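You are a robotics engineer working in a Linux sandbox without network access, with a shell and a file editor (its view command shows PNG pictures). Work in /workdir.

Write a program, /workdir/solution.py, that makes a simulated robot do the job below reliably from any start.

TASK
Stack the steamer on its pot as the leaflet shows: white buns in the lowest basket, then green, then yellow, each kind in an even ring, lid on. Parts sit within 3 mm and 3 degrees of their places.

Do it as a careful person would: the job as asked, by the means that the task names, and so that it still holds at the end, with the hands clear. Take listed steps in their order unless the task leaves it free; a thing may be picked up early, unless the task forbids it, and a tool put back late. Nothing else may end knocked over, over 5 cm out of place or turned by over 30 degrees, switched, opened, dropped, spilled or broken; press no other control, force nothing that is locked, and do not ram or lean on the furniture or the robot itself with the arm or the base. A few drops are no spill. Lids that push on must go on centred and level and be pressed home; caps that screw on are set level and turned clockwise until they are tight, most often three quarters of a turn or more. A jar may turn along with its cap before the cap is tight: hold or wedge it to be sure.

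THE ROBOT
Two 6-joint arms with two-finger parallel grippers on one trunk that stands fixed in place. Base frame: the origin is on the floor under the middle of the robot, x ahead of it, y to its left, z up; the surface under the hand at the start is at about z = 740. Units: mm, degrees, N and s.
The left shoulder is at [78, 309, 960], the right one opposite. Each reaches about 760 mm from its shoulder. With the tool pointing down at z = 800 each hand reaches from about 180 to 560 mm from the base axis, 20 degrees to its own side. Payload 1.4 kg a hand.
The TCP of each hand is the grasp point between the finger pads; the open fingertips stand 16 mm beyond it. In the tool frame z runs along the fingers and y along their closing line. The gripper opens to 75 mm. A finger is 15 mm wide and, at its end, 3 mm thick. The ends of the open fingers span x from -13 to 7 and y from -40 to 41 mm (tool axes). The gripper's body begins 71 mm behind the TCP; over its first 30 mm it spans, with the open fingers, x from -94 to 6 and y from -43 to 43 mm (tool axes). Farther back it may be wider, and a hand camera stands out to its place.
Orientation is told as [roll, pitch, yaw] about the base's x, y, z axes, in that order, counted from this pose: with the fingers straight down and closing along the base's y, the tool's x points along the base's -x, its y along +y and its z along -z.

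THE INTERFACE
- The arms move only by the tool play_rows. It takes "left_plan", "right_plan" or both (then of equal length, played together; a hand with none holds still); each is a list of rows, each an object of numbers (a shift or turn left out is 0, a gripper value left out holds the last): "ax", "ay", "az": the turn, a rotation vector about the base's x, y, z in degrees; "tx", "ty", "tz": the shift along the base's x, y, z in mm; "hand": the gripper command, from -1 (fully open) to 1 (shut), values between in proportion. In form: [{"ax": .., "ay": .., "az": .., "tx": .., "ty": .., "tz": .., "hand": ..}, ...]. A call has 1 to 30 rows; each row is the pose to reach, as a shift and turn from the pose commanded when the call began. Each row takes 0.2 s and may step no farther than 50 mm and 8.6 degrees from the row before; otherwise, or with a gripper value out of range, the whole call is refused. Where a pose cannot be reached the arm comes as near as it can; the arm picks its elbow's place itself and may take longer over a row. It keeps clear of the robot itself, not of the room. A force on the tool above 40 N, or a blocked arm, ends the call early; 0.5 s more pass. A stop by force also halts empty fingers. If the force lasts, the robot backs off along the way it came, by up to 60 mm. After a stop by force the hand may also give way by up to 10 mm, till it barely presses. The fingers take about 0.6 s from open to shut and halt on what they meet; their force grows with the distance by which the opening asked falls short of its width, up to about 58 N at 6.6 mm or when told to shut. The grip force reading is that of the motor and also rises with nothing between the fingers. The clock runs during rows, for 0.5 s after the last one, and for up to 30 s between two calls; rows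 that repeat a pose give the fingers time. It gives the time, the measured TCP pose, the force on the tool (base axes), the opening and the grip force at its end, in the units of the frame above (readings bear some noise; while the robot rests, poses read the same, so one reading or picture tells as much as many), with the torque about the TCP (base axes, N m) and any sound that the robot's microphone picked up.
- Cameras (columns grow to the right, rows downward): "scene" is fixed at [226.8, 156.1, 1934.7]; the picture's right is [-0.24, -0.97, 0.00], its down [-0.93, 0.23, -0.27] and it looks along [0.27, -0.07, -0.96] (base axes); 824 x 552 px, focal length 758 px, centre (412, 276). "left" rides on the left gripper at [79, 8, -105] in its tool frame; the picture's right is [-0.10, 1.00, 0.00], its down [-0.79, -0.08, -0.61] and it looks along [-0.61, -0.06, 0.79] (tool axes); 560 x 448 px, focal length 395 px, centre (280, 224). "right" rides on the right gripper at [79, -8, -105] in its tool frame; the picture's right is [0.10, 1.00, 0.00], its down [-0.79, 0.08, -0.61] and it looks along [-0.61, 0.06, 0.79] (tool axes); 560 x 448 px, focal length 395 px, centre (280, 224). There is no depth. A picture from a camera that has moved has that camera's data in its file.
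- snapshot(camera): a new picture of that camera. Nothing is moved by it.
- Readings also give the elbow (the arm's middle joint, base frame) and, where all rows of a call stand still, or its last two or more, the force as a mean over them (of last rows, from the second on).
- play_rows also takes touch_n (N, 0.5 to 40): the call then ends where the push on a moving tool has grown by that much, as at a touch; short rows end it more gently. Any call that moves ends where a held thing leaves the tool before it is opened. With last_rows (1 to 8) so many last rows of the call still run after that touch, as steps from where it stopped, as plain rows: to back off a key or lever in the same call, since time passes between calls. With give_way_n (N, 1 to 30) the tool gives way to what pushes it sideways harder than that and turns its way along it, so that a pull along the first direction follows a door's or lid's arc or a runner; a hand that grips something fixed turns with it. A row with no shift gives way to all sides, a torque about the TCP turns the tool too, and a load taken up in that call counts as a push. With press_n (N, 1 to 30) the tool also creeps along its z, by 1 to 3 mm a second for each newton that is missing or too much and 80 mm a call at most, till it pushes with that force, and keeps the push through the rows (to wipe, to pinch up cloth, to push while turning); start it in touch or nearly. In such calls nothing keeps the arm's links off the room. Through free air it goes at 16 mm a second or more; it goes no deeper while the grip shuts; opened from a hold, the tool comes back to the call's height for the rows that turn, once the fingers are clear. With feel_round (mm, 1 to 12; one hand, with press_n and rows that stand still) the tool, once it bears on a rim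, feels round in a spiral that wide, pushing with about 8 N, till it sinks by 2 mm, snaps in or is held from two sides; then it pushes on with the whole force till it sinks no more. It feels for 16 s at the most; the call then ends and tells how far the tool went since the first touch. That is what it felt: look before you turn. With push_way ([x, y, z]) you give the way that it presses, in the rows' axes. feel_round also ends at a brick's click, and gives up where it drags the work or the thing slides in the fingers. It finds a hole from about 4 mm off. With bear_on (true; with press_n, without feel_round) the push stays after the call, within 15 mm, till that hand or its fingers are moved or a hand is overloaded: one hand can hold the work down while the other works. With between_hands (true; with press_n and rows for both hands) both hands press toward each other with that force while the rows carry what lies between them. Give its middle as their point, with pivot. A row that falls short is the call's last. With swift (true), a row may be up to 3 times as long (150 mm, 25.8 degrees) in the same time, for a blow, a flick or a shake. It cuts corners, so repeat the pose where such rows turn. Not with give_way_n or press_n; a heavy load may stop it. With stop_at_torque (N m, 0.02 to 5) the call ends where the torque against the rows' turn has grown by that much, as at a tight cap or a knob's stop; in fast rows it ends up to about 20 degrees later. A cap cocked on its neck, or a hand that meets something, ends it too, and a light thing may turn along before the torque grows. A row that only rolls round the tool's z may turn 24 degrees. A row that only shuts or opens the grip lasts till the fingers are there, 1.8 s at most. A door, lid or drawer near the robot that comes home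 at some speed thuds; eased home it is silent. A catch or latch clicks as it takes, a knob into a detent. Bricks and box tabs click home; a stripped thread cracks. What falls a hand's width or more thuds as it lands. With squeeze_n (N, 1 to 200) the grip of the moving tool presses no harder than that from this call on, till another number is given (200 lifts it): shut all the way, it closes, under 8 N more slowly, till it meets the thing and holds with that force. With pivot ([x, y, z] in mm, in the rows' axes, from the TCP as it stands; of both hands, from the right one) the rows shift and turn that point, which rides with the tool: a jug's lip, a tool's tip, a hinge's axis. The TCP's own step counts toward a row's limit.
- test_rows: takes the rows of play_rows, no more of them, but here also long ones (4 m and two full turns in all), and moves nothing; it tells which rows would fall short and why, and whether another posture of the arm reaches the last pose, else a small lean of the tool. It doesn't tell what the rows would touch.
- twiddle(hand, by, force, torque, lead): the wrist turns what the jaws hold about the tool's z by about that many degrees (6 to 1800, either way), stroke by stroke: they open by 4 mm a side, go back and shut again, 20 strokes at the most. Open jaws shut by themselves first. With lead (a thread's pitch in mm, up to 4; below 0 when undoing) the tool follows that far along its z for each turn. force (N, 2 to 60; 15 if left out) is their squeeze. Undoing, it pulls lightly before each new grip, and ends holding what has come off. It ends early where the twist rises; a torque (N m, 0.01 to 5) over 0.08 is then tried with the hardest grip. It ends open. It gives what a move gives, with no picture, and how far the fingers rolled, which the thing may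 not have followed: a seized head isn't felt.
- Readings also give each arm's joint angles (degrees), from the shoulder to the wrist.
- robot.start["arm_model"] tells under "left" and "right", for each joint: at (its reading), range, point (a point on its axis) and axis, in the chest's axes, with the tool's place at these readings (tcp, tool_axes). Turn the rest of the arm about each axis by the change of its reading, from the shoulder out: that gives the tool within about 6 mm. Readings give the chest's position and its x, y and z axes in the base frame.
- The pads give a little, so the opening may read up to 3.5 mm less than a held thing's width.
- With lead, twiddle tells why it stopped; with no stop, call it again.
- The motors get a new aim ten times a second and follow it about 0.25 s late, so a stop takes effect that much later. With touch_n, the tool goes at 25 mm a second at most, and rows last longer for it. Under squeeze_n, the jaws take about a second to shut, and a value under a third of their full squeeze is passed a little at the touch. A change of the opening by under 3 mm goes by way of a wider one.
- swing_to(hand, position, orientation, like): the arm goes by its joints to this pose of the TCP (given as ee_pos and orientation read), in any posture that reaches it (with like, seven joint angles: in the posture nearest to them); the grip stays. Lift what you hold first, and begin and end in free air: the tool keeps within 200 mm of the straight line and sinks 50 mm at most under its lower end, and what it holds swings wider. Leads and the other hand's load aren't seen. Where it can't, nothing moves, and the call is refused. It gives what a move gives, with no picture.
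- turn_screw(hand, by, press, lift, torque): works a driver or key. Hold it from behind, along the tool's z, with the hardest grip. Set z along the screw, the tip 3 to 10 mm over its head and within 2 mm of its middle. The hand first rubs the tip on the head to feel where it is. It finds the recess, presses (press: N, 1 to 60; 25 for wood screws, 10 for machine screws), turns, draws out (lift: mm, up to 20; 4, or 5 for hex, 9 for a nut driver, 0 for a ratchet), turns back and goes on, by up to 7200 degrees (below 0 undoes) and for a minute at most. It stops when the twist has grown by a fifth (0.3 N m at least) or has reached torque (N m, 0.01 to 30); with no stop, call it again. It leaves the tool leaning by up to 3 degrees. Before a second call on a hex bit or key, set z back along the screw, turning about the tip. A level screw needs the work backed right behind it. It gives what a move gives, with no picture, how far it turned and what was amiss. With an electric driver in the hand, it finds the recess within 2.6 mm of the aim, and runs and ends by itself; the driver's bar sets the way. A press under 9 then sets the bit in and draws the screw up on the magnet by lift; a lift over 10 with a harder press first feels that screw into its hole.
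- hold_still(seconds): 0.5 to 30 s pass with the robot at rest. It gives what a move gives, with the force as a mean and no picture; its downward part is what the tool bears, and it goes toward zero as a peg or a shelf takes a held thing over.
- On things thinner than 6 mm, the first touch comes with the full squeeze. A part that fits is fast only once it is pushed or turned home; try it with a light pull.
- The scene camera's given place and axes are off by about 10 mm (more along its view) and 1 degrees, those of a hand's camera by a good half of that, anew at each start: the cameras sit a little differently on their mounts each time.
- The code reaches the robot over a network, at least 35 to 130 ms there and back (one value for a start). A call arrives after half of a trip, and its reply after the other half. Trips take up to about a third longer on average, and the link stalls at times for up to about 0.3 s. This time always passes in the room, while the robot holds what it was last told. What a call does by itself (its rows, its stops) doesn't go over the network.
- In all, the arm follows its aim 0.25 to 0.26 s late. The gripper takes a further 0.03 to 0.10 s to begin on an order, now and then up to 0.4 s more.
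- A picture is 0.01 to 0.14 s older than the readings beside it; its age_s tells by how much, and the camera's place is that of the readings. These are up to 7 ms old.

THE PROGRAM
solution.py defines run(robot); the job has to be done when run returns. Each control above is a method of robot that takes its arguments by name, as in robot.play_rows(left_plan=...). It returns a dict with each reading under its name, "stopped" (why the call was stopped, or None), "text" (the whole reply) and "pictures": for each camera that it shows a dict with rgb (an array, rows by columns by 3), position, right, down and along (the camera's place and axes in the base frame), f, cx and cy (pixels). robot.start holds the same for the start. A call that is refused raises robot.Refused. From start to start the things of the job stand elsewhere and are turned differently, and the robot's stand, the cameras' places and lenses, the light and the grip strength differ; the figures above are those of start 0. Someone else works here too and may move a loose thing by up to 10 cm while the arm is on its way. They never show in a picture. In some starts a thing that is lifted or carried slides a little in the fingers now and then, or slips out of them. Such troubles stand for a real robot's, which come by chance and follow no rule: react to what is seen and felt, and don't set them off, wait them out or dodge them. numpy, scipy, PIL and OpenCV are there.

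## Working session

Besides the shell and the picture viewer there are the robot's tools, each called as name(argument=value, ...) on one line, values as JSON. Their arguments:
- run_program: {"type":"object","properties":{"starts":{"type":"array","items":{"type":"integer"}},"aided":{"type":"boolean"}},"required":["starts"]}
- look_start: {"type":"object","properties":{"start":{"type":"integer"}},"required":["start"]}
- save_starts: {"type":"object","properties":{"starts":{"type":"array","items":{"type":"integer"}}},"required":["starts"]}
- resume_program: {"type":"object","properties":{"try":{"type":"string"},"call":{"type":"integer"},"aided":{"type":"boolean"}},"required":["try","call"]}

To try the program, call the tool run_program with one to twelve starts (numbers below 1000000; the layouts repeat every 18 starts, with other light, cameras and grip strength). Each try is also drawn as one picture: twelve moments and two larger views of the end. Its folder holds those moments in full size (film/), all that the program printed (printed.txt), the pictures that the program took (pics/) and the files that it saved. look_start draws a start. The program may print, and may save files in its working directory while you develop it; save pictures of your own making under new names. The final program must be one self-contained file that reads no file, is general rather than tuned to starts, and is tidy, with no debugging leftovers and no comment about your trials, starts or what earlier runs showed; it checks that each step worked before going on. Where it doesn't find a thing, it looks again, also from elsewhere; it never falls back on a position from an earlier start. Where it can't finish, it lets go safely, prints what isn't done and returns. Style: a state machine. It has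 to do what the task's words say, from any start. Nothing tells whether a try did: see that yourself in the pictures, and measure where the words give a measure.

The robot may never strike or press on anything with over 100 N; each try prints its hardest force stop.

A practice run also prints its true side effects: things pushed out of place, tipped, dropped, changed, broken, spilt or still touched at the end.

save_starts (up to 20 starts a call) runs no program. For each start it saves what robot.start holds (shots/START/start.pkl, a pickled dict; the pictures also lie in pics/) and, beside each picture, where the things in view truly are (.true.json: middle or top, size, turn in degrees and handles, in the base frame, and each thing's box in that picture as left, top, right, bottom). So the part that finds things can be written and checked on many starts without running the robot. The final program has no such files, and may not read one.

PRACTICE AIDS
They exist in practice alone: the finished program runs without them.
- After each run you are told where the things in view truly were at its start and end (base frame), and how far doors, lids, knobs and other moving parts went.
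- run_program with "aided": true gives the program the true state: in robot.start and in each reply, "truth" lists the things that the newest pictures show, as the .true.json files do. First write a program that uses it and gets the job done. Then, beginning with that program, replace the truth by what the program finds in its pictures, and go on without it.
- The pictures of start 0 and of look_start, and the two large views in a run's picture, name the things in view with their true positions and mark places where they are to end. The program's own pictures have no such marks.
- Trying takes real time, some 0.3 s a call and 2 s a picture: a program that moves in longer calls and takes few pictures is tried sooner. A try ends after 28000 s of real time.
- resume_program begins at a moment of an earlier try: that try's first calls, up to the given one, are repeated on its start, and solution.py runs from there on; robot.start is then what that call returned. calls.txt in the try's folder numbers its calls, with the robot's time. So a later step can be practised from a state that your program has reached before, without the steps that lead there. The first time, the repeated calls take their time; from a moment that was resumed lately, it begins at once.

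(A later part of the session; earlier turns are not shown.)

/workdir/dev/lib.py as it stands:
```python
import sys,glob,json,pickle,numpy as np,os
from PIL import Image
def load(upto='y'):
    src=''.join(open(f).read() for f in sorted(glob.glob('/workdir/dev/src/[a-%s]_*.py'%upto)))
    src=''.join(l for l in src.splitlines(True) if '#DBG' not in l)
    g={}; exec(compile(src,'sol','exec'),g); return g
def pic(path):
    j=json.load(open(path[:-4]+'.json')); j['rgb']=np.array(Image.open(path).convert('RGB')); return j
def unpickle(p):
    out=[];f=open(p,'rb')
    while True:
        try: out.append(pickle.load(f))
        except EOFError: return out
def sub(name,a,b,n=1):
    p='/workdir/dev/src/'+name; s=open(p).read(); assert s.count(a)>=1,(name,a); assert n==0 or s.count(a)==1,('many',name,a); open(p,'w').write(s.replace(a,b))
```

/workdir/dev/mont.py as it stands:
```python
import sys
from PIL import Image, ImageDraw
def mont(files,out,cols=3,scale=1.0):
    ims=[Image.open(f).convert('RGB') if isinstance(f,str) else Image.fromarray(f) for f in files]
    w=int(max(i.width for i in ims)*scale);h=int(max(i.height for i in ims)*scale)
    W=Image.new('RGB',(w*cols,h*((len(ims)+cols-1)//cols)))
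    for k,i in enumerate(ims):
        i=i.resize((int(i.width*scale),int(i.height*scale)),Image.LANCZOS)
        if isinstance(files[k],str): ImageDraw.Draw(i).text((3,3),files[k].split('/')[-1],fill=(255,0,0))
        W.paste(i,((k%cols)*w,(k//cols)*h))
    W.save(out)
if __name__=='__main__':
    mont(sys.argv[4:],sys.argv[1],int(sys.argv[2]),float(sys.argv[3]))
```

```bash
cd /workdir; cat dev/src/h_job.py; ls runs dev; cat dev/replay.py dev/show.py dev/log.sh dev/t10.py
```

```text
# ---------------------------------------------------------------- the job

PARKING = {"left": (22.0, 280.0, 1000.0, 5.0), "right": (-22.0, 280.0, 1000.0, 5.0)}
SURVEY = ((-22, 210, 1000, -3), (-22, 370, 990, 22), (24, 300, 1000, 10), (24, 380, 990, 27), (36, 220, 1000, -3))
SEARCH = ((0, 300, 1000, 5), (0, 450, 980, 25), (45, 400, 990, 20), (-45, 400, 990, 20), (10, 200, 1000, -15))
BUN_TOLERANCE, CENTRE_TOLERANCE, YAW_TOLERANCE = 2.1, 2.0, 1.3
MOST_SETBACKS = 8


class Goal:
    """Where a part is to go: a place that follows the stack, or a fixed one on the table."""

    def __init__(self, kind, offset, base=None, yaw=None):
        self.kind, self.offset, self.base, self.turned = kind, np.array(offset, float), base, yaw

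    @property
    def middle(self):
        return self.offset if self.base is None else self.base.middle + about(2, self.base.yaw) @ self.offset

    @property
    def yaw(self):
        return None if self.turned is None else self.base.yaw + self.turned


class Job:
    """The state machine. Each state is a method that returns the next one."""

    def __init__(self, robot):
        self.world = World()
        self.hands = {name: Hand(robot, name, self.world.belief) for name in HANDS}
        self.hand = self.hands["left"]
        self.thing = self.goal = self.grip = self.yaw = self.last_view = self.lost_at = None
        self.setbacks, self.stack_sighted, self.sought = 0, False, []
        self.pot_in_top = np.zeros(3)

    def run(self):
        state = self.survey
        while state:
            dbg('STATE', state.__name__)  #DBG
            try:
                state = state()
            except Trouble as trouble:
                dbg('TROUBLE', trouble)  #DBG
                self.setbacks += 1
                state = self.recover if self.setbacks <= MOST_SETBACKS else self.give_up

    # -- moving and looking

    def use(self, name):
        """Makes a hand the working one, with the other out of its way."""
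        if self.hand.name != name:
            self.park()
            self.hand = self.hands[name]

    def posture(self, swing, radius, z, lean):
        position = self.hand.kinematics.base * [1, 1, 0] + radius * heading(swing) + z * UP
        return self.hand.kinematics.angles(position, tool_axes(swing, lean))[0]

    def park(self):
        self.travel(self.posture(*PARKING[self.hand.name]))

    def travel(self, angles):
        path = None if angles is None else route(self.world, self.hand, angles)
        if path is None:
            raise Trouble("no clear way for the arm")
        if not self.hand.follow(path):
            raise Trouble("the arm was stopped on its way")

    def travel_to(self, position, axes):
        self.travel(self.hand.model.solve(position, axes)[0])

    def view(self):
        """A picture of the working hand, in which what it holds is measured and masked."""
        view = self.last_view = self.hand.view()
        dbg_view(self, view)  #DBG
        if self.hand.hold:
            if not self.hand.holds():
                raise Trouble("the part slipped out")
            self.hand.see_hold(view)
        return view

    def look(self, wide=False, inside=False):
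        """Takes a picture with the working hand; returns the things that it shows."""
        hand, world, view = self.hand, self.world, self.view()
        seen = world.see(hand, view, wide)
        if inside and 0 < world.layers <= len(LAYERS) and world.top in seen:
            seen += world.see_inside(hand, view, LAYERS[world.layers - 1][0])
        dbg_seen(self, view, seen)  #DBG
        return seen

    def look_at(self, point, distance, slant, **options):
        self.travel(viewpoint(self.world, self.hand, point, distance, slant))
        return self.look(**options)

    def lower(self, position, axes, stages, **tolerances):
        """Comes down in stages, correcting the way at each, and settles."""
        for height in stages:
            self.hand.slide(position + height * UP, axes)
        return self.hand.settle(position, axes, **tolerances)

    def placing(self, shift, tilt=np.eye(3)):
        """The tool's pose at which the held part is at its goal, but for a shift and a tilt about its base."""
        hold, goal = self.hand.hold, self.goal
        yaw = self.yaw if goal.yaw is None else self.yaw + wrap(goal.yaw - self.yaw, 180)
        axes = tilt @ about(2, yaw) @ hold.axes.T
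        return goal.middle + shift + MIDDLES[hold.kind] * (tilt @ UP - UP) - axes @ hold.middle, axes

    # -- what is to be done next

    def slots(self):
        """The places of the top basket's buns, the nearest to the arm first."""
        top = self.world.top
        kind, count, radius = LAYERS[self.world.layers - 1]
        far = round(-(top.yaw + self.pot_in_top[2]) / 180) * 180 + self.pot_in_top[2]
        goals = [Goal(kind, radius * heading(far + 360 * k / count) + np.r_[self.pot_in_top[:2] / 2, 0]
                      + (BUN_MIDDLE - BASKET_DEPTH) * UP, top) for k in range(count)]
        return sorted(goals, key=lambda goal: np.linalg.norm(goal.middle - self.hands["left"].kinematics.base))

    def next_goal(self):
        """The first place that is not filled yet and the things that may fill it."""
        world = self.world
        if world.layers:
            slots = self.slots()
            buns = world.of_kind(slots[0].kind)
            astray = [bun for bun in buns if all(bun.apart(slot.middle) > BUN_TOLERANCE for slot in slots)]
            inside = [bun for bun in astray if world.in_stack(bun.middle)]
            empty = [slot for slot in slots if all(bun.apart(slot.middle) > BUN_TOLERANCE for bun in buns)]
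            if inside and empty:
                return min(empty, key=lambda slot: inside[0].apart(slot.middle)), inside[:1]
            if empty:
                return empty[0], astray
        kind = "basket" if world.layers < len(LAYERS) else "lid"
        offset = np.r_[np.clip(self.pot_in_top[:2], -0.5, 0.5), MIDDLES[kind] - FOOT]
        goal = Goal(kind, offset, world.top, self.pot_in_top[2])
        return goal, [thing for thing in world.of_kind(kind) if world.in_stack(thing.middle)] or world.of_kind(kind)

    def free_places(self, kind, near, without=None):
        """Places on the table or a tray with room for a part, the best for the left hand first."""
        world, radius = self.world, 17 if kind in OUTLINES else BASKET_RIM[1]
        spots = world.CELLS[::4, ::4].reshape(-1, 3)
        reach = np.linalg.norm((spots - self.hands["left"].kinematics.base)[:, :2], axis=1)
        room = np.min([other.apart(spots) - (17 if other.kind in OUTLINES else 110 if other is world.top else 72)
                       for other in world.things if other is not without], axis=0) - radius
        cost = abs(reach - 430) / 50 + np.linalg.norm(spots - near, axis=1) / 300 - np.minimum(room, 65) / 20
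        places = []
        for spot in spots[room > 12][np.argsort(cost[room > 12])][:500]:
            if len(places) < 14 and all(np.hypot(*(spot - other)[:2]) > 30 for other in places):
                if world.bare(spot, radius):
                    places.append(np.r_[spot[:2], world.surface(spot)[0] + MIDDLES[kind]])
        return places

    def relay(self, thing, goal, least):
        """A hand, a grip and a free place from where the left hand can take the thing on."""
        for place in self.free_places(thing.kind, thing.middle, thing):
            for hand in sorted(self.hands.values(), key=lambda hand: thing.apart(hand.kinematics.base)):
                grip = plan_grip(self.world, hand, thing, thing.middle, place, None, least)
                if grip and plan_grip(self.world, self.hands["left"], thing, place, goal.middle, goal.yaw, least):
                    return hand.name, grip, Goal(thing.kind, place)
        return None

    # -- states

    def survey(self):
        """Looks over the table with both hands."""
        world, views = self.world, []
        for name in reversed(HANDS):
            self.hand = self.hands[name]
            self.park()
        for name, side in zip(HANDS, (-1, 1)):
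            self.use(name)
            for swing, *rest in SURVEY if name == "left" else SURVEY[::-1]:
                self.travel(self.posture(side * swing, *rest))
                view = self.hand.view(calibrating=True)
                dbg_view(self, view)  #DBG
                seen = world.see(self.hand, view, wide=True)
                dbg_seen(self, view, seen)  #DBG
                views.append((self.hand, self.hand.angles, view))
        for hand, angles, view in views:
            view.position, view.axes = hand.camera(angles)
        world.map_surfaces([view for _, _, view in views])
        for thing in world.things:
            if thing.kind != "pot":
                thing.stands_at(*world.surface(thing.middle))
        dbg_world(self)  #DBG
        return self.choose

    def measure_pot(self):
        """Takes the pot's place and the line of its handles from near by."""
        self.use("left")
        pot = self.world.of_kind("pot")[0]
        for slant in (28, 36, 20, 44):
            seen = self.look_at(pot.middle - 45 * heading(wrap(pot.yaw, 180)), 240, slant, wide=slant == 20)
            if pot in seen and pot.yaw_spread < 100 and slant != 28:
                self.world.top = pot
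                dbg_hook(self)  #DBG
                return self.choose
        self.world.things.remove(pot)
        raise Trouble("the pot and its handles do not show")

    def choose(self):
        """Picks the next part, the hand and the grip."""
        world, left = self.world, self.hands["left"]
        if set(world.missing()) - set(self.sought):
            return self.search
        if world.top is None and world.of_kind("pot"):
            return self.measure_pot
        if world.top and world.top.kind == "lid":
            return self.finish
        goal, things = self.next_goal() if world.top else (None, [])
        things.sort(key=lambda thing: thing.apart(left.kinematics.base) * (-1 if thing.kind in OUTLINES else 1))
        for least in (2.5, 1.0, -0.5):
            for thing in things:
                grip = plan_grip(world, left, thing, thing.middle, goal.middle, goal.yaw, least)
                if grip:
                    return self._chosen(thing, "left", grip, goal)
            for thing in things[::-1]:
                relay = None if world.in_stack(thing.middle) else self.relay(thing, goal, least)
                if relay:
                    return self._chosen(thing, *relay)
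        self.sought = []
        raise Trouble("the next part is not found or cannot be gripped")

    def _chosen(self, thing, name, grip, goal):
        self.use(name)
        self.thing, self.grip, self.goal = thing, grip, goal
        dbg('CHOSEN', name, thing.kind, thing.middle.round(1), 'tool', tool_text(grip[1]), 'goal', goal.middle.round(1), goal.yaw)  #DBG
        return self.take

    def take(self):
        """Looks at the chosen part from just above it, grips it and lifts it."""
        hand, world, thing, (offset, axes) = self.hand, self.world, self.thing, self.grip
        kind, planned, planned_yaw = thing.kind, thing.middle, thing.yaw
        rise = rise_at(world, kind, planned) + (0 if kind in OUTLINES else 20)
        thing.failed_grips.append(axes)
        hand.grip(opening_at(world, kind, planned))
        self.travel_to(planned + offset + rise * UP, axes)
        if thing not in self.look(inside=world.in_stack(planned)):
            return self.inspect
        if thing.apart(planned) > 6 or (kind in RIMS and abs(wrap(thing.yaw - planned_yaw, 180)) > 3):
            thing.failed_grips.clear()
            return self.choose
        self.lower(thing.middle + offset, axes, (rise / 2, 8), across=1.0)
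        dbg_pose(self, 'before grip')  #DBG
        hand.grip(0, squeeze_n=SQUEEZE[kind])
        hand.take_hold(thing)
        dbg_pose(self, 'gripped')  #DBG
        world.things.remove(thing)
        position, axes = hand.pose
        hand.slide(position + rise_at(world, kind, planned) * UP, axes)
        self.stack_sighted = False
        if not hand.holds():
            raise Trouble("the part is not in the hand")
        if kind in RIMS:
            self.view()
        return self.sight_stack if kind in RIMS and self.goal.base else self.carry

    def inspect(self):
        """Looks from farther off for a part that was not where it should be."""
        thing = self.thing
        self.hand.grip(75)
        if thing not in self.look_at(thing.middle, 280, 25, wide=thing.kind in RIMS,
                                     inside=self.world.in_stack(thing.middle)):
            self.world.things.remove(thing)
        raise Trouble("the part was not where it had been seen")

    def over_goal(self):
        """Settles how the held part is to be turned; returns the tool's pose above its place."""
        self.yaw = plan_set_down(self.world, self.hand, self.goal.middle, self.goal.yaw)
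        if self.yaw is None:
            raise Trouble("the part cannot be set down as it is held")
        return self.placing(rise_at(self.world, self.goal.kind, self.goal.middle) * UP)

    def sight_stack(self):
        """Looks past the held part at the top of the stack, from near its place or else from farther off."""
        top = self.world.top
        near = peep(self.world, self.hand, self.last_view, *self.over_goal())
        if near is not None:
            self.travel(near)
        self.stack_sighted = (near is not None and top in self.look()) or any(
            top in self.look_at(top.middle, distance, slant, wide=True, inside=True)
            for distance, slant in ((300, 30), (380, 20)))
        if not self.stack_sighted:
            raise Trouble("the stack is not in its place")
        return self.carry

    def carry(self):
        """Brings the held part over its place and looks at both."""
        goal = self.goal
        self.travel_to(*self.over_goal())
        seen = self.look()
        if goal.base and not (goal.base in seen or self.stack_sighted):
            return self.sight_stack
        return self.seat if goal.base and goal.kind in RIMS else self.set_down

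    def set_down(self):
        """Lowers the held part till it nearly stands."""
        rise = rise_at(self.world, self.goal.kind, self.goal.middle)
        error = self.lower(*self.placing(1.0 * UP), (rise / 2, 8), point=self.hand.hold.middle, across=0.6, up=0.9)
        dbg_pose(self, 'set down', error.round(1))  #DBG
        return self.release

    def seat(self):
        """Dips one side of a part's foot into the rim below, moves it home and levels it."""
        hand, hold = self.hand, self.hand.hold
        position, axes = self.placing(0)
        away = unit((self.goal.middle - (position if hold.kind == "basket" else hand.kinematics.base)) * [1, 1, 0])
        foot = hold.middle - MIDDLES[hold.kind] * hold.axes[:, 2]

        def dipped(tilt, forward, gap):
            lift = BASKET_RIM[1] * np.sin(np.radians(tilt)) + gap
            return self.placing(forward * away + lift * UP, turn(tilt * np.cross(UP, away)))

        for beyond in (0.7, 2.0, 3.3):
            hand.settle(*dipped(6, -3.5, FOOT + 2), point=foot, across=0.7, up=1.5, tries=4)
            dbg_pose(self, 'above seat')  #DBG
            for stage in ((6, -3.5, 0), (6, beyond, 0), (3, beyond, 0), (0, beyond, -1.5)):
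                hand.slide(*dipped(*stage))
            position, axes = self.placing(0)
            if hand.pose[0][2] - position[2] > 2.5:
                hand.slide(*dipped(0, beyond, -1.5))
            dbg_pose(self, 'pressed', (hand.pose[0] - position).round(1))  #DBG
            if hand.pose[0][2] - position[2] < 2.5:
                error = hand.settle(*self.placing(0.5 * UP), point=foot, up=1.5, tries=3)
                dbg_pose(self, 'seated', error.round(1))  #DBG
                return self.release
            hand.slide(*dipped(0, beyond, FOOT + 6))
        raise Trouble("the part does not sink into the rim")

    def release(self):
        """Opens the fingers a little and draws them up."""
        hand, world, goal, hold = self.hand, self.world, self.goal, self.hand.hold
        position, axes = hand.pose
        hand.grip(OPEN_TO_LEAVE[goal.kind])
        dbg_pose(self, 'released')  #DBG
        hand.hold = None
        self.thing = world.add(goal.kind, position + axes @ hold.middle)
        self.thing.suppose(position + axes @ hold.middle, bearing(axes @ hold.axes[:, 0]))
        if goal.kind in OUTLINES or not goal.base:
            self.thing.stands_at(*world.surface(goal.middle))
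        hand.slide(position + 12 * UP, axes, 6)
        hand.slide(position + (rise_at(world, goal.kind, goal.middle) + 8) * UP, axes)
        if goal.base is None:
            return self.choose
        return self.check_buns if goal.kind in OUTLINES else self.check_seat

    def check_buns(self):
        """Looks into the top basket till every bun in it has shown."""
        world = self.world
        self.hand.grip(75)
        unseen = [bun for bun in world.of_kind(self.goal.kind) if world.in_stack(bun.middle)]
        for bun in unseen:
            world.belief.loosen(bun.indices[:2], 1.0)
        for distance, slant in ((240, 18), (280, 6), (260, 26)):
            seen = self.look_at(world.top.middle - 30 * UP, distance, slant, wide=slant < 10, inside=True)
            dbg('CHECK', self.goal.kind, [(t.middle - min((s.middle for s in self.slots()), key=t.apart)).round(1).tolist() for t in seen if t.kind == self.goal.kind and world.in_stack(t.middle)])  #DBG
            unseen = [bun for bun in unseen if bun not in seen]
            if not unseen:
                return self.choose
        dbg('UNSEEN', [b.middle.round(1) for b in unseen])  #DBG
        world.things = [thing for thing in world.things if thing not in unseen]
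        raise Trouble("a bun does not show in the basket")

    def check_seat(self):
        """Looks whether the part just put on the stack lies level, centred and in line."""
        world, thing, goal, below = self.world, self.thing, self.goal, self.world.top
        self.hand.grip(75)
        world.things.remove(below)
        seen = self.look_at(thing.middle - 10 * UP, 215, 20)
        world.things.append(below)
        turned = wrap(thing.yaw - goal.yaw, 180)
        pot = below.middle + about(2, below.yaw) @ np.r_[self.pot_in_top[:2], 0]
        dbg('CHECK', goal.kind, thing in seen, (thing.middle - goal.middle).round(1), 'from pot', (thing.middle - pot)[:2].round(1), round(turned, 1), thing.axis.round(3))  #DBG
        if (thing in seen and thing.axis[2] == 1 and abs(thing.middle[2] - goal.middle[2]) < 2
                and abs(turned) < YAW_TOLERANCE and thing.apart(pot) < CENTRE_TOLERANCE):
            self.pot_in_top = np.r_[((pot - thing.middle) @ about(2, thing.yaw))[:2], -turned]
            world.pile_on(thing)
            return self.choose
        raise Trouble("the part does not sit true on the stack")

    def search(self):
        """Looks for missing parts: where one was lost, in the stack, and then all over the table."""
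        world = self.world
        self.hand.grip(75)
        if self.lost_at is not None:
            spot, self.lost_at = np.r_[self.lost_at[:2], TABLE_Z], None
            self.look_at(spot, 330, 15, wide=True, inside=True)
        if world.missing() and world.layers:
            self.use("left")
            self.look_at(world.top.middle - 30 * UP, 260, 15, wide=True, inside=True)
        for name, side in zip(HANDS, (-1, 1)):
            for swing, *rest in SURVEY + SEARCH:
                if world.missing():
                    self.use(name)
                    self.hand.grip(75)
                    self.travel(self.posture(side * swing, *rest))
                    self.look(wide=True)
        self.sought = world.missing()
        return self.choose

    def recover(self):
        """Lifts the hand clear after a setback and has it put aside what it still holds."""
        hand, world = self.hand, self.world
        position, axes = hand.pose
        hand.slide(position + 15 * UP, axes)
        dbg_after(self)  #DBG
        if hand.hold and not hand.holds():
            hand.hold, self.lost_at = None, position
        if not hand.hold:
            return self.choose
        for place in self.free_places(hand.hold.kind, position):
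            if plan_set_down(world, hand, place, None) is not None:
                self.goal = Goal(hand.hold.kind, place)
                return self.carry
        return self.give_up

    def give_up(self):
        print("Not done.")
        return None

    def finish(self):
        self.park()
        print("The steamer is stacked and filled.")
        return None


def run(robot):
    robot = dbg_robot(robot)  #DBG
    Job(robot).run()
dev:
all0.png
all1.png
all2.png
build.py
c1.py
cam.py
col.py
det.pkl
e1.py
e2.py
e3.py
e4.py
emod.py
emod2.py
fing.py
fing2.py
joints.py
kin.py
l1.py
leaf0.png
lib.py
log.sh
m.png
meas.py
mont.py
obs.pkl
p2.png
p3.png
p5.png
p7.png
pnp.pkl
pnp.py
rect.py
replay.py
seatlog.py
show.py
src
t1.py
t10.py
t2.py
t3.py
t4.py
t5.py
t6.py
t7.py
t8.py
t9.py
x_lid.py
xlib.py

runs:
002_start6
003_start0
004_start8
005_start0
006_start0
006_start11
006_start4
007_start11
008_start11
009_start11
010_start11
011_start11
011_start4
011_start6
"""python3 dev/replay.py run_folder [max calls] : runs the current sources against a recorded try; log in /tmp/rp/debug.txt"""
import sys,os,glob
sys.path.insert(0,'/workdir/dev')
from lib import *
class End(Exception): pass
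class Fake:
    class Refused(Exception): pass
    def __init__(s,folder,limit):
        s.calls=unpickle(folder+'/calls.pkl'); s.k=0; s.limit=limit
        files=sorted((f for f in glob.glob(folder+'/pics/*.png') if not os.path.basename(f).startswith('000')),key=lambda f:int(os.path.basename(f).split('_')[0]))
        s.files={}; it=iter(files)
        for i,(n,k,o) in enumerate(s.calls):
            if n=='snapshot': s.files[i]=next(it,None)
        s.start=s.calls[0][2]
        for c in s.start['pictures']: s.start['pictures'][c]['rgb']=np.array(Image.open(folder+'/pics/000_%s.png'%c).convert('RGB'))
    def __getattr__(s,n):
        def call(**k):
            j=s.k+1
            if j>=len(s.calls) or j>s.limit: raise End
            if n=='snapshot':
                while j<len(s.calls) and s.calls[j][0]!='snapshot': j+=1
                if j>=len(s.calls): raise End
            elif s.calls[j][0]=='snapshot':
                while s.calls[j][0]=='snapshot' or j>s.k: j-=1
                return s.calls[j][2]
            s.k=j; o=s.calls[j][2]
            if n=='snapshot':
                for c in o['pictures']: o['pictures'][c]['rgb']=np.array(Image.open(s.files[j]).convert('RGB'))
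            return o
        return call
def replay(folder,limit=10**9,extra='',own=False):
    folder=os.path.abspath(folder); os.makedirs('/tmp/rp',exist_ok=True); r=Fake(folder,limit); os.chdir('/tmp/rp')
    src=open(folder+'/solution.py').read() if own else ''.join(open(f).read() for f in sorted(glob.glob('/workdir/dev/src/[a-z]_*.py')))
    src+=extra; open('/tmp/rp/sol.py','w').write(src)
    g={}; exec(compile(src,'/tmp/rp/sol.py','exec'),g)
    job=g['Job'](g['dbg_robot'](r))
    try: job.run()
    except End: pass
    os.chdir('/workdir')
    return g,job,r
if __name__=='__main__':
    replay(sys.argv[1],int(sys.argv[2]) if len(sys.argv)>2 else 10**9); print(open('/tmp/rp/debug.txt').read())
"""python3 dev/show.py run cols scale call call ... : pictures with the believed things drawn"""
import sys; sys.path.insert(0,'/workdir/dev')
from lib import *
from mont import mont
import cv2
G=load(); globals().update({k:v for k,v in G.items() if k[0]!='_'})
def files(folder):
    calls=unpickle(folder+'/calls.pkl')
    fs=sorted((f for f in glob.glob(folder+'/pics/*.png') if not os.path.basename(f).startswith('000')),key=lambda f:int(os.path.basename(f).split('_')[0]))
    return dict(zip([i for i,c in enumerate(calls) if c[0]=='snapshot'],fs))
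def getview(folder,call,mask=True):
    F=files(folder); V={v['call']:v for v in unpickle(folder+'/views.pkl')}[call]
    v=View(pic(F[call]),V['grey']); v.position,v.axes=V['position'],V['axes']
    if mask: v.hide(*[V['pose'][0]+h@V['pose'][1].T for h in hand_hulls(V['width'])])
    return v,V
def dots(im,px,col,r=1):
    for p in px:
        if abs(p).max()<5000: cv2.circle(im,(int(p[0]*16),int(p[1]*16)),r*16,col,-1,cv2.LINE_AA,4)
def draw(folder,call,marks=True):
    v,V=getview(folder,call); im=v.rgb.astype(np.uint8).copy()
    T=list(V['things'])
    if V['hold']: T.append((V['hold']['kind'],V['pose'][0]+V['pose'][1]@V['hold']['middle'],0,V['pose'][1]@V['hold']['axes'][:,2],False))
    for k,m,y,a,st in T if marks else []:
        f=Fit(m,a)
        if (m-v.position)@v.axes[:,2]<20: continue
        if k in OUTLINES: dots(im,v.project(bun_contour(v,k,f,24)[0]),(255,0,0))
        else:
            for r in RIMS.get(k,(70,)):
                P=circle(v,f,r)[0]; dots(im,v.project(P[(P-v.position)@v.axes[:,2]>5]),(0,0,255))
    cv2.putText(im,str(call),(5,20),0,0.7,(255,0,0),2)
    return im
if __name__=='__main__':
    a=[x for x in sys.argv[4:] if x!='raw']
    mont([draw(sys.argv[1],int(c),'raw' not in sys.argv) for c in a],'/tmp/m.png',int(sys.argv[2]),float(sys.argv[3]))
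#!/bin/bash
# brief log
grep -E "CHOSEN|TROUBLE|CUT|CHECK|moved|turned|UNSEEN|route score|STATE (search|give|insp|fin)" runs/$1/debug.txt | cut -c1-${2:-170}
import sys; sys.path.insert(0,'/workdir/dev')
from show import *
np.set_printoptions(precision=1,suppress=True,linewidth=200)
D=[]
for F in ('runs/009_start11','runs/010_start11','runs/011_start11','runs/011_start4','runs/011_start6'):
    VV=unpickle(F+'/views.pkl')
    for i,(a,b) in enumerate(zip(VV,VV[1:])):
        if a['hold'] and not b['hold'] and a['hold']['kind']=='basket':
            j=i
            while VV[j-1]['hold']: j-=1
            v,V=getview(F,a['call']); v.position,v.axes=V['mount']
            top=[t for t in V['things'] if t[4]][0]
            T=[t for t in V['truth'] if t['name'] in('bamboo basket','steamer pot') and np.hypot(*(np.array(t['centre'][:2])-top[1][:2]))<25]
            T.sort(key=lambda t:t['centre'][2]); 
            true=np.array(T[-1]['centre'])-np.r_[T[-2]['centre'][:2],T[-2]['centre'][2]+(27 if 'basket' in T[-2]['name'] else 38)]
            D.append((v,V,VV[j]['hold'],top,true,T[-1]['yaw']-T[-2]['yaw']))
def held(view, middle, axis, rings, sd=(2,0.7,2), tilt=2.0,reaches=(14, 10, 6, 4, 3, 2.5)):
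    """rings: radius,height,side(1 facing,-1 away,0 both),polarity"""
    count = 120
    def contour(fit):
        return [np.concatenate(parts) for parts in zip(*(circle(view, fit, *ring[:2], count) for ring in rings))]
    points = contour(Fit(middle, axis))[0]; side,pol=np.repeat(np.array(rings)[:,2:],count,0).T
    radial = np.cross(np.cross(axis, points - middle), axis)
    facing = (unit(radial) * unit(view.position - points)).sum(1) - 0.05
    used = (facing*side>=0) & ((points - view.position) @ view.axes[:, 2] > 20)
    return fit_edges(view, Fit(middle, axis), lambda fit: [part[used] for part in contour(fit)],
                     lambda pixels, normals, reach: colour_edge(view, pixels, normals, reach, pol[used]), reaches, sd, tilt)
def test(name,rings,show=False,**k):
    R=[]
    for v,V,H0,top,true,ty in D:
        p,A=V['pose']
        if rings is None: m,ax,s=H0['middle'],H0['axes'][:,2],0
        else: f=held(v,H0['middle'],H0['axes'][:,2],rings,**k); m,ax,s=f.origin,f.axis,f.support
        e=p+A@(m-27*ax)-top[1]-true; fw=unit(-A[:,0]*[1,1,0]); sd=np.cross(UP,fw)
        R.append(np.r_[e@fw,e@sd,e[2],s*10,np.degrees(A@ax)[:2]])
    R=np.array(R); print(name,'mean',R.mean(0),'sd',R.std(0))
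    if show: print(R.T)
if __name__=='__main__':
    test('prior',None,True)
    test('old',[(64,0,0,1),(70,0,1,-1),(70,0,-1,0),(70,-48,1,0)],True)
    for low in (-46.2,-47,-48):
        test('nobevel %s'%low,[(64,0,0,1),(70,-0.4,-1,0),(70,low,1,0)])
        test('bevel top %s'%low,[(64,0,0,1),(69.2,0,1,-1),(69.5,-0.4,-1,0),(70,low,1,0)])
        test('bevel low %s'%low,[(64,0,0,1),(70,-0.8,1,-1),(69.5,-0.4,-1,0),(70,low,1,0)])
```

```bash
cd /workdir; ls runs/011_start6 | head -30; dev/log.sh 011_start6 200 | tail -50; tail -60 runs/011_start6/debug.txt | cut -c1-220
```

```text
calls.pkl
calls.txt
debug.txt
film
film.png
pics
printed.txt
solution.py
views.pkl
world.pkl
[262 403 63] CHECK white [[-0.9, 0.2, 1.1], [1.5, -0.5, 0.7], [1.8, 0.6, 0.2], [1.0, 0.4, 0.3]]
[264 407 65] CHECK white [[-0.9, 0.3, 1.1], [1.8, 0.4, 0.2], [0.7, -1.2, 0.4], [1.4, -0.5, 0.8], [0.9, 0.4, 0.4]]
[264 407 65] CHOSEN left basket [405.7 620.7 797.4] tool (36 20 0) goal [513.8 235.  909.7] -0.7746080688066972
[292 447 68] CHECK basket True [-1.7  0.4 -0.8] from pot [-2.5  0.4] 0.1 [0. 0. 1.]
[292 447 68] TROUBLE the part does not sit true on the stack
[293 449 69] CHOSEN left basket [512.3 235.4 908.8] tool (0 20 0) goal [514.  235.  909.6] -0.7827919148217002
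[328 488 72] CHECK basket True [-1.2  0.8 -1. ] from pot [-1.9  0.8] 0.2 [0. 0. 1.]
[328 488 72] TROUBLE the part does not sit true on the stack
[329 489 72] CHOSEN left basket [513.  235.7 908.7] tool (0 20 0) goal [514.2 235.  909.6] -0.7837282519036091
[357 523 75] CHECK basket True [-1.9  0.6 -0.7] from pot [-2.6  0.6] 0.3 [0. 0. 1.]
[357 523 75] TROUBLE the part does not sit true on the stack
[358 524 75] CHOSEN left basket [512.6 235.5 908.9] tool (0 20 0) goal [514.4 235.  909.6] -0.7888194828534045
[361 530 76] STATE inspect
[364 536 77] TROUBLE the part was not where it had been seen
[365 538 77] CHOSEN left basket [512.5 235.4 908.5] tool (-36 20 0) goal [514.5 235.  909.6] -0.7909071586604051
[392 571 80] CHECK basket True [-0.   0.8 -1.5] from pot [-0.7  0.8] -0.4 [0. 0. 1.]
[392 571 81] CHOSEN left green [377.8 -98.9 757. ] tool (-54 10 0) goal [484.2 258.2 878.2] None
[420 610 84] CHECK green [[0.5, 1.1, -0.3]]
[421 618 86] CHOSEN right green [602.5  89.4 756.9] tool (72 51 -0) goal [420.  64. 757.] None
[444 652 89] CHOSEN left green [420.3  63.7 757. ] tool (-36 10 0) goal [483.6 213.3 878.4] None
[465 682 92] CHECK green [[0.1, 1.8, -0.5], [1.4, 1.9, -0.4]]
[465 682 92] CHOSEN left green [485.2 215.1 878.4] tool (6 10 -7) goal [483.8 213.3 878.8] None
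[489 712 94] CHECK green [[-0.1, 1.9, -0.3], [0.5, -0.1, -0.4]]
[489 712 94] CHOSEN left green [ 570.4 -142.   756.6] tool (-54 48 0) goal [527.2 271.6 878.9] None
[510 747 96] CHECK green [[-0.1, 1.8, -0.3], [-0.8, -0.7, 0.0], [0.2, 0.2, -0.7]]
[510 747 97] CHOSEN left green [ 377.5 -256.6  752.8] tool (-60 45 -0) goal [526.4 199.  878.9] None
[534 784 99] CHECK green [[-0.7, -1.0, 0.1], [0.9, 0.6, 0.0], [0.2, -0.9, -0.7], [0.1, 1.1, -0.3]]
[534 784 99] CHOSEN left green [ 434.8 -215.4  752.6] tool (-54 45 0) goal [553.1 234.9 878.9] None
[554 818 101] CHECK green [[0.1, -0.8, 0.1], [-0.8, -0.9, 0.1], [1.1, 1.1, 0.1], [0.3, 0.8, -0.5], [0.5, -1.3, -0.9]]
[554 818 101] CHOSEN left basket [564.6 447.3 797.6] tool (12 20 0) goal [515.  235.3 956.9] -0.7043268117794212
[583 859 104] CHECK basket True [-1.1 -0.1 -1.9] from pot [-1.4  0.2] -0.2 [0. 0. 1.]
[583 859 104] CHOSEN left yellow [304.4  -6.8 753.8] tool (0 15 0) goal [479.9 235.6 925.1] None
[607 894 106] CHECK yellow [[0.3, -0.7, -0.1]]
[607 894 106] CHOSEN left yellow [652.2 -35.4 752.3] tool (-18 50 -0) goal [515.2 270.8 925.5] None
[635 934 108] CHECK yellow [[0.3, -0.8, -0.3], [-0.6, -0.4, 0.4]]
[635 934 108] CHOSEN left yellow [ 472.7 -136.1  757.3] tool (-48 45 0) goal [514.2 201.4 925.8] None
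[660 972 110] CHECK yellow [[-0.5, -0.5, 0.1], [0.5, -0.6, -0.4], [0.4, -0.0, 0.1]]
[660 972 110] CHOSEN left yellow [554.5   7.1 756.9] tool (-30 30 0) goal [549.6 235.3 926. ] None
[683 1006 112] CHECK yellow [[0.3, -0.7, -0.3], [-0.7, -0.7, 0.2], [-0.6, -0.4, 0.4], [0.1, 0.7, 0.0]]
[683 1006 112] CHOSEN left lid [571.6 613.4 768.1] tool (88 5 -35) goal [514.7 235.9 973.9] -0.9757541774053067
[703 1035 114] TROUBLE the stack is not in its place
[714 1052 117] CHOSEN left lid [453.6 480.2 768.2] tool (42 -0 -25) goal [514.7 235.9 974. ] -0.9750711862926487
[717 1054 117] CHOSEN left lid [448.1 487.7 768.2] tool (41 -0 -25) goal [515.  235.6 974. ] -1.23025714208945
[720 1057 117]    moved lid [448.1 487.7 768.2] [447.1 489.6 768. ]
[736 1077 120] TROUBLE the stack is not in its place
[750 1096 122] CHOSEN left lid [452.2 479.5 768.1] tool (42 -0 -25) goal [515.  235.6 974. ] -1.2286232622260749
[753 1098 123] CHOSEN left lid [447.1 485.3 768.1] tool (42 -0 -25) goal [515.2 235.3 974. ] -1.4138898716539066
[756 1102 123]    moved lid [447.1 485.3 768.1] [446.2 487.2 768.3]
[769 1119 125] TROUBLE the stack is not in its place
[769 1119 125] STATE give_up
[730 1066 118] STATE sight_stack
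[730 1066 118]   set-down yaw -1.2286232622260749 clear 37.4 tool (88 0 -25)
[730 1066 118]   peep [ 26. -15.   0.] 0.375
[732 1071 118]   hold lid [-0.9  0.  28.7] fit [-0.6  0.  28.4] tilt [-1.9  0.4 -0.1] 0.18 0.69
[732 1071 118]  look left [ 526.  221. 1017.] (88 0 -24) jump [0. 0. 0.] [0. 0. 0.] 
[734 1074 118]   hold lid [-0.9  0.  28.7] fit [-2.1 -0.  27.5] tilt [ 0.7  0.3 -0.1] 0.21 0.7
[734 1074 119]  look left [ 444.  218. 1078.] (40 19 -12) jump [0. 0. 0.] [0. 0. 0.] 
[736 1077 119]   hold lid [-0.9  0.  28.7] fit [-1.   0.5 28.9] tilt [-0.4 -1.7  0.9] 0.17 0.68
[736 1077 120]  look left [ 374.  211. 1118.] (30 26 -12) jump [0. 0. 0.] [0. 0. 0.] 
[736 1077 120] TROUBLE the stack is not in its place
[736 1077 120] STATE recover
[737 1079 120]   slide [ 0.1  0.1 14.9] [0. 0. 0.] err [-0.7  0.7  1.1] lag [ 3.1 -1.2  2.4]
[737 1079 121]   set-down yaw 312.0 clear 58.0 tool (42 0 -25)
[737 1079 121] STATE carry
[737 1079 121]   set-down yaw 312.0 clear 58.0 tool (42 0 -25)
[739 1086 121]   hold lid [-0.9  0.  28.7] fit [-1.2  0.2 28.4] tilt [-0.4 -1.2  0.6] 0.13 0.69
[739 1086 122]  look left [441. 490. 821.] (42 0 -25) jump [0. 0. 0.] [0. 0. 0.] 
[739 1086 122] STATE set_down
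[740 1087 122]   slide [  1.9  -1.4 -13.5] [-0.3 -0.  -0. ] err [-2.  -0.4 -1.3] lag [ 3.9 -1.1 -0.1]
[741 1088 122]   slide [ 1.9  0.5 -3.7] [-0.2 -0.1 -0. ] err [-1.4  0.1 -1. ] lag [ 5.4 -1.1  0.9]
[742 1088 122]   slide [ 1.4  0.  -7. ] [ 0.3 -0.3 -0. ] err [-0.2 -0.1  3.2] lag [ 5.5 -1.  -2.3]
[743 1089 122]   slide [ 0.1  0.1 -2.4] [ 0.1 -0.1  0.1] err [ 0.  -0.6  2.3] lag [ 5.4 -0.4 -3.8]
[744 1090 122]   slide [-0.   0.5 -1.7] [ 0.2 -0.2  0.1] err [ 0.1 -0.5  2.3] lag [ 5.3  0.  -5.5]
[745 1091 122]   slide [-0.1  0.4 -1.7] [ 0.2 -0.2  0.1] err [ 0.2 -0.4  2.3] lag [ 5.1  0.3 -7.2]
[746 1092 122]   slide [-0.2  0.3 -1.7] [ 0.1 -0.1  0.1] err [ 0.2 -0.4  2. ] lag [ 4.9  0.6 -8.6]
[747 1092 122]   slide [-0.2  0.3 -1.5] [ 0.2 -0.1  0.1] err [ 0.2 -0.4  2. ] lag [  4.8   1.  -10.1]
[747 1092 122]   set down [443.4 488.1 797. ] (42 -0 -25) w 7.3 36.9 F [-1.5, 1.3, 4.4] lag [  4.8   1.  -10.1] [ 0.2 -0.5  2. ] ('held', [452.2, 479.5, 771.0])
[747 1092 122] STATE release
[748 1094 122]   released [442.5 488.1 797.6] (42 -0 -25) w 30.3 0.1 F [0.2, 0.8, -0.1] lag [  5.7   1.  -10.7] ('held', [451.3, 479.5, 771.6])
[749 1095 122]   slide [ 1.  -0.1 11.4] [ 0.1 -0.1  0. ] err [  3.6   2.1 -13.2] lag [ 2.2 -1.4  2.5]
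[750 1096 122]   slide [-3.3 -2.5 35.3] [-0.9  1.   0. ] err [-1.9 -1.1 -2.7] lag [ 4.  -0.3  5.2]
[750 1096 122] STATE choose
[750 1096 122] CHOSEN left lid [452.2 479.5 768.1] tool (42 -0 -25) goal [515.  235.6 974. ] -1.2286232622260749
[750 1096 122] STATE take
[753 1098 123]  look left [447. 480. 839.] (42 -0 -25) jump [ 1.1 -0.4  0. ] [-0.1 -0.  -0.2] l
[753 1098 123] STATE choose
[753 1098 123] CHOSEN left lid [447.1 485.3 768.1] tool (42 -0 -25) goal [515.2 235.3 974. ] -1.4138898716539066
[753 1098 123] STATE take
[756 1102 123]    surprise lid [447.1 485.3 768.1] [-1.   1.9  0.2] 29 [-0.001 -0.005  1.   ]
[756 1102 123]    moved lid [447.1 485.3 768.1] [446.2 487.2 768.3]
[756 1102 123]  look left [442. 484. 839.] (42 -0 -25) jump [-0.  -0.1 -0.1] [-0.  0. -0.] l
[757 1103 123]   slide [  0.1   4.  -18.3] [ 0.4 -0.1  0. ] err [0.7 2.2 8.1] lag [ 0.5 -0.3 -3.5]
[758 1104 123]   slide [ -0.9  -2.  -23.2] [-0.5  0.3 -0.1] err [-0.9 -0.1 -2.1] lag [ 1.4 -0.2 -1.4]
[759 1105 123]   slide [ 0.8  0.1 -5.9] [-0.2  0.1  0. ] err [-1.4 -0.6 -1.3] lag [ 2.8  0.4 -0.1]
[760 1106 123]   slide [1.1 0.5 1. ] [ 0.2 -0.4  0. ] err [ 0.5  0.5 -0.4] lag [ 2.  -0.3 -0.1]
[760 1106 123]   before grip [442.8 488.2 797. ] (42 -0 -25) w 30.3 0.0 F [-1.6, -1.1, 0.8] lag [ 2.  -0.3 -0.1]
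[761 1107 123]   gripped [443.9 488.3 797.1] (42 0 -25) w 7.6 41.7 F [1.0, 1.3, 1.0] lag [ 0.9 -0.5 -0.2] ('held', [452.3, 480.4, 772.4])
[762 1108 123]   slide [ 0.2 -0.3 26.1] [ 0. -0.  0.] err [-2.6 -1.3 -7. ] lag [3.6 0.8 6.8]
[763 1108 123]   hold lid [-0.8  0.  27.3] fit [-0.6  0.2 26.4] tilt [-0.5  0.2 -0.1] 0.14 0.68
[763 1108 123] STATE sight_stack
[763 1108 123]   set-down yaw -1.4188627724670937 clear 36.2 tool (88 0 -25)
[763 1108 123]   peep [ 26. -15.   0.] 0.375
[765 1113 123]   hold lid [-0.8  0.  27.3] fit [-0.6  0.2 26.2] tilt [-0.8  0.4 -0.2] 0.19 0.68
[765 1113 124]  look left [ 525.  220. 1017.] (88 0 -24) jump [0. 0. 0.] [0. 0. 0.] 
[767 1116 124]   hold lid [-0.8  0.  27.3] fit [-1.3  0.2 26.5] tilt [ 0.6  0.6 -0.3] 0.22 0.69
[767 1116 124]  look left [ 444.  219. 1080.] (40 19 -11) jump [0. 0. 0.] [0. 0. 0.] 
[769 1119 125]   hold lid [-0.8  0.  27.3] fit [-0.2  0.5 27.2] tilt [ 0.1 -1.   0.5] 0.21 0.67
[769 1119 125]  look left [ 375.  212. 1117.] (30 26 -12) jump [0. 0. 0.] [0. 0. 0.] 
[769 1119 125] TROUBLE the stack is not in its place
[769 1119 125] STATE give_up
```

View /workdir/start0/pics/000_scene.png

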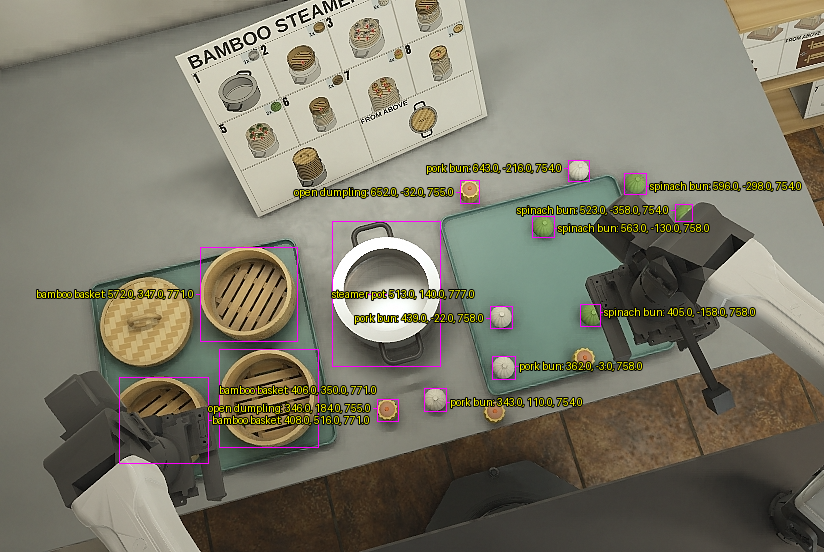

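```bash
cd /workdir; grep -n "look\|hold lid" runs/011_start6/debug.txt | sed -n '/\[68[3-9]/,$p' | cut -c1-150 | head -30; python3 - <<'E'
import sys; sys.path.insert(0,'dev')
from lib import *
print([v['call'] for v in unpickle('runs/011_start6/views.pkl') if v['call']>680])
E
```

```text
963:[683 1006 112]  look left [ 489.  242. 1037.] (100 -8 -12) jump [ 0.5 -0.2  0.2] [-0.  -0.1 -0. ] byyyy
969:[686 1014 113]  look left [565. 614. 845.] (88 5 -35) jump [-0.5  1.3  0.2] [0.1 0.  0.1] l
981:[697 1024 113]   hold lid [-0.6  0.  26.3] fit [ 0.1  0.2 25.6] tilt [ 0.1 -0.1  0.1] 0.08 0.67
985:[699 1029 113]   hold lid [-0.6  0.  26.3] fit [ 0.   0.2 26. ] tilt [ 1.   0.2 -0.2] 0.18 0.67
986:[699 1029 113]  look left [ 510.  210. 1043.] (89 5 -34) jump [0. 0. 0.] [0. 0. 0.] 
987:[701 1032 113]   hold lid [-0.6  0.  26.3] fit [-0.   0.1 25.5] tilt [ 0.4  0.  -0.1] 0.16 0.68
988:[701 1032 114]  look left [ 443.  220. 1081.] (40 20 -12) jump [0. 0. 0.] [0. 0. 0.] 
989:[703 1035 114]   hold lid [-0.6  0.  26.3] fit [-0.1  0.2 25.7] tilt [ 0.7  0.3 -0.3] 0.14 0.68
990:[703 1035 114]  look left [ 377.  211. 1115.] (30 26 -12) jump [0. 0. 0.] [0. 0. 0.] 
997:[706 1044 116]   hold lid [-0.6  0.  26.3] fit [-0.4  0.1 26.4] tilt [ 0.4  0.6 -0.5] 0.1 0.69
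998:[706 1044 116]  look left [439. 490. 814.] (42 5 -35) jump [0. 0. 0.] [0. 0. 0.] 
1013:[717 1054 117]  look left [450. 482. 844.] (42 0 -25) jump [ 1.5 -0.4  0. ] [-0.1 -0.  -0.3] l
1019:[720 1057 117]  look left [444. 487. 844.] (41 0 -25) jump [ 0. -0.  0.] [-0. -0.  0.] l
1030:[730 1066 118]   hold lid [-0.9  0.  28.7] fit [-1.3  0.3 28.6] tilt [-0.7 -1.   0.5] 0.14 0.7
1034:[732 1071 118]   hold lid [-0.9  0.  28.7] fit [-0.6  0.  28.4] tilt [-1.9  0.4 -0.1] 0.18 0.69
1035:[732 1071 118]  look left [ 526.  221. 1017.] (88 0 -24) jump [0. 0. 0.] [0. 0. 0.] 
1036:[734 1074 118]   hold lid [-0.9  0.  28.7] fit [-2.1 -0.  27.5] tilt [ 0.7  0.3 -0.1] 0.21 0.7
1037:[734 1074 119]  look left [ 444.  218. 1078.] (40 19 -12) jump [0. 0. 0.] [0. 0. 0.] 
1038:[736 1077 119]   hold lid [-0.9  0.  28.7] fit [-1.   0.5 28.9] tilt [-0.4 -1.7  0.9] 0.17 0.68
1039:[736 1077 120]  look left [ 374.  211. 1118.] (30 26 -12) jump [0. 0. 0.] [0. 0. 0.] 
1046:[739 1086 121]   hold lid [-0.9  0.  28.7] fit [-1.2  0.2 28.4] tilt [-0.4 -1.2  0.6] 0.13 0.69
1047:[739 1086 122]  look left [441. 490. 821.] (42 0 -25) jump [0. 0. 0.] [0. 0. 0.] 
1065:[753 1098 123]  look left [447. 480. 839.] (42 -0 -25) jump [ 1.1 -0.4  0. ] [-0.1 -0.  -0.2] l
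1071:[756 1102 123]  look left [442. 484. 839.] (42 -0 -25) jump [-0.  -0.1 -0.1] [-0.  0. -0.] l
1079:[763 1108 123]   hold lid [-0.8  0.  27.3] fit [-0.6  0.2 26.4] tilt [-0.5  0.2 -0.1] 0.14 0.68
1083:[765 1113 123]   hold lid [-0.8  0.  27.3] fit [-0.6  0.2 26.2] tilt [-0.8  0.4 -0.2] 0.19 0.68
1084:[765 1113 124]  look left [ 525.  220. 1017.] (88 0 -24) jump [0. 0. 0.] [0. 0. 0.] 
1085:[767 1116 124]   hold lid [-0.8  0.  27.3] fit [-1.3  0.2 26.5] tilt [ 0.6  0.6 -0.3] 0.22 0.69
1086:[767 1116 124]  look left [ 444.  219. 1080.] (40 19 -11) jump [0. 0. 0.] [0. 0. 0.] 
1087:[769 1119 125]   hold lid [-0.8  0.  27.3] fit [-0.2  0.5 27.2] tilt [ 0.1 -1.   0.5] 0.21 0.67
[683, 686, 697, 699, 701, 703, 706, 717, 720, 730, 732, 734, 736, 739, 753, 756, 763, 765, 767, 769]
```

```bash
cd /workdir; python3 dev/show.py runs/011_start6 3 1.0 683 686 697 699 732 734 raw
```

```text
(no output)
```

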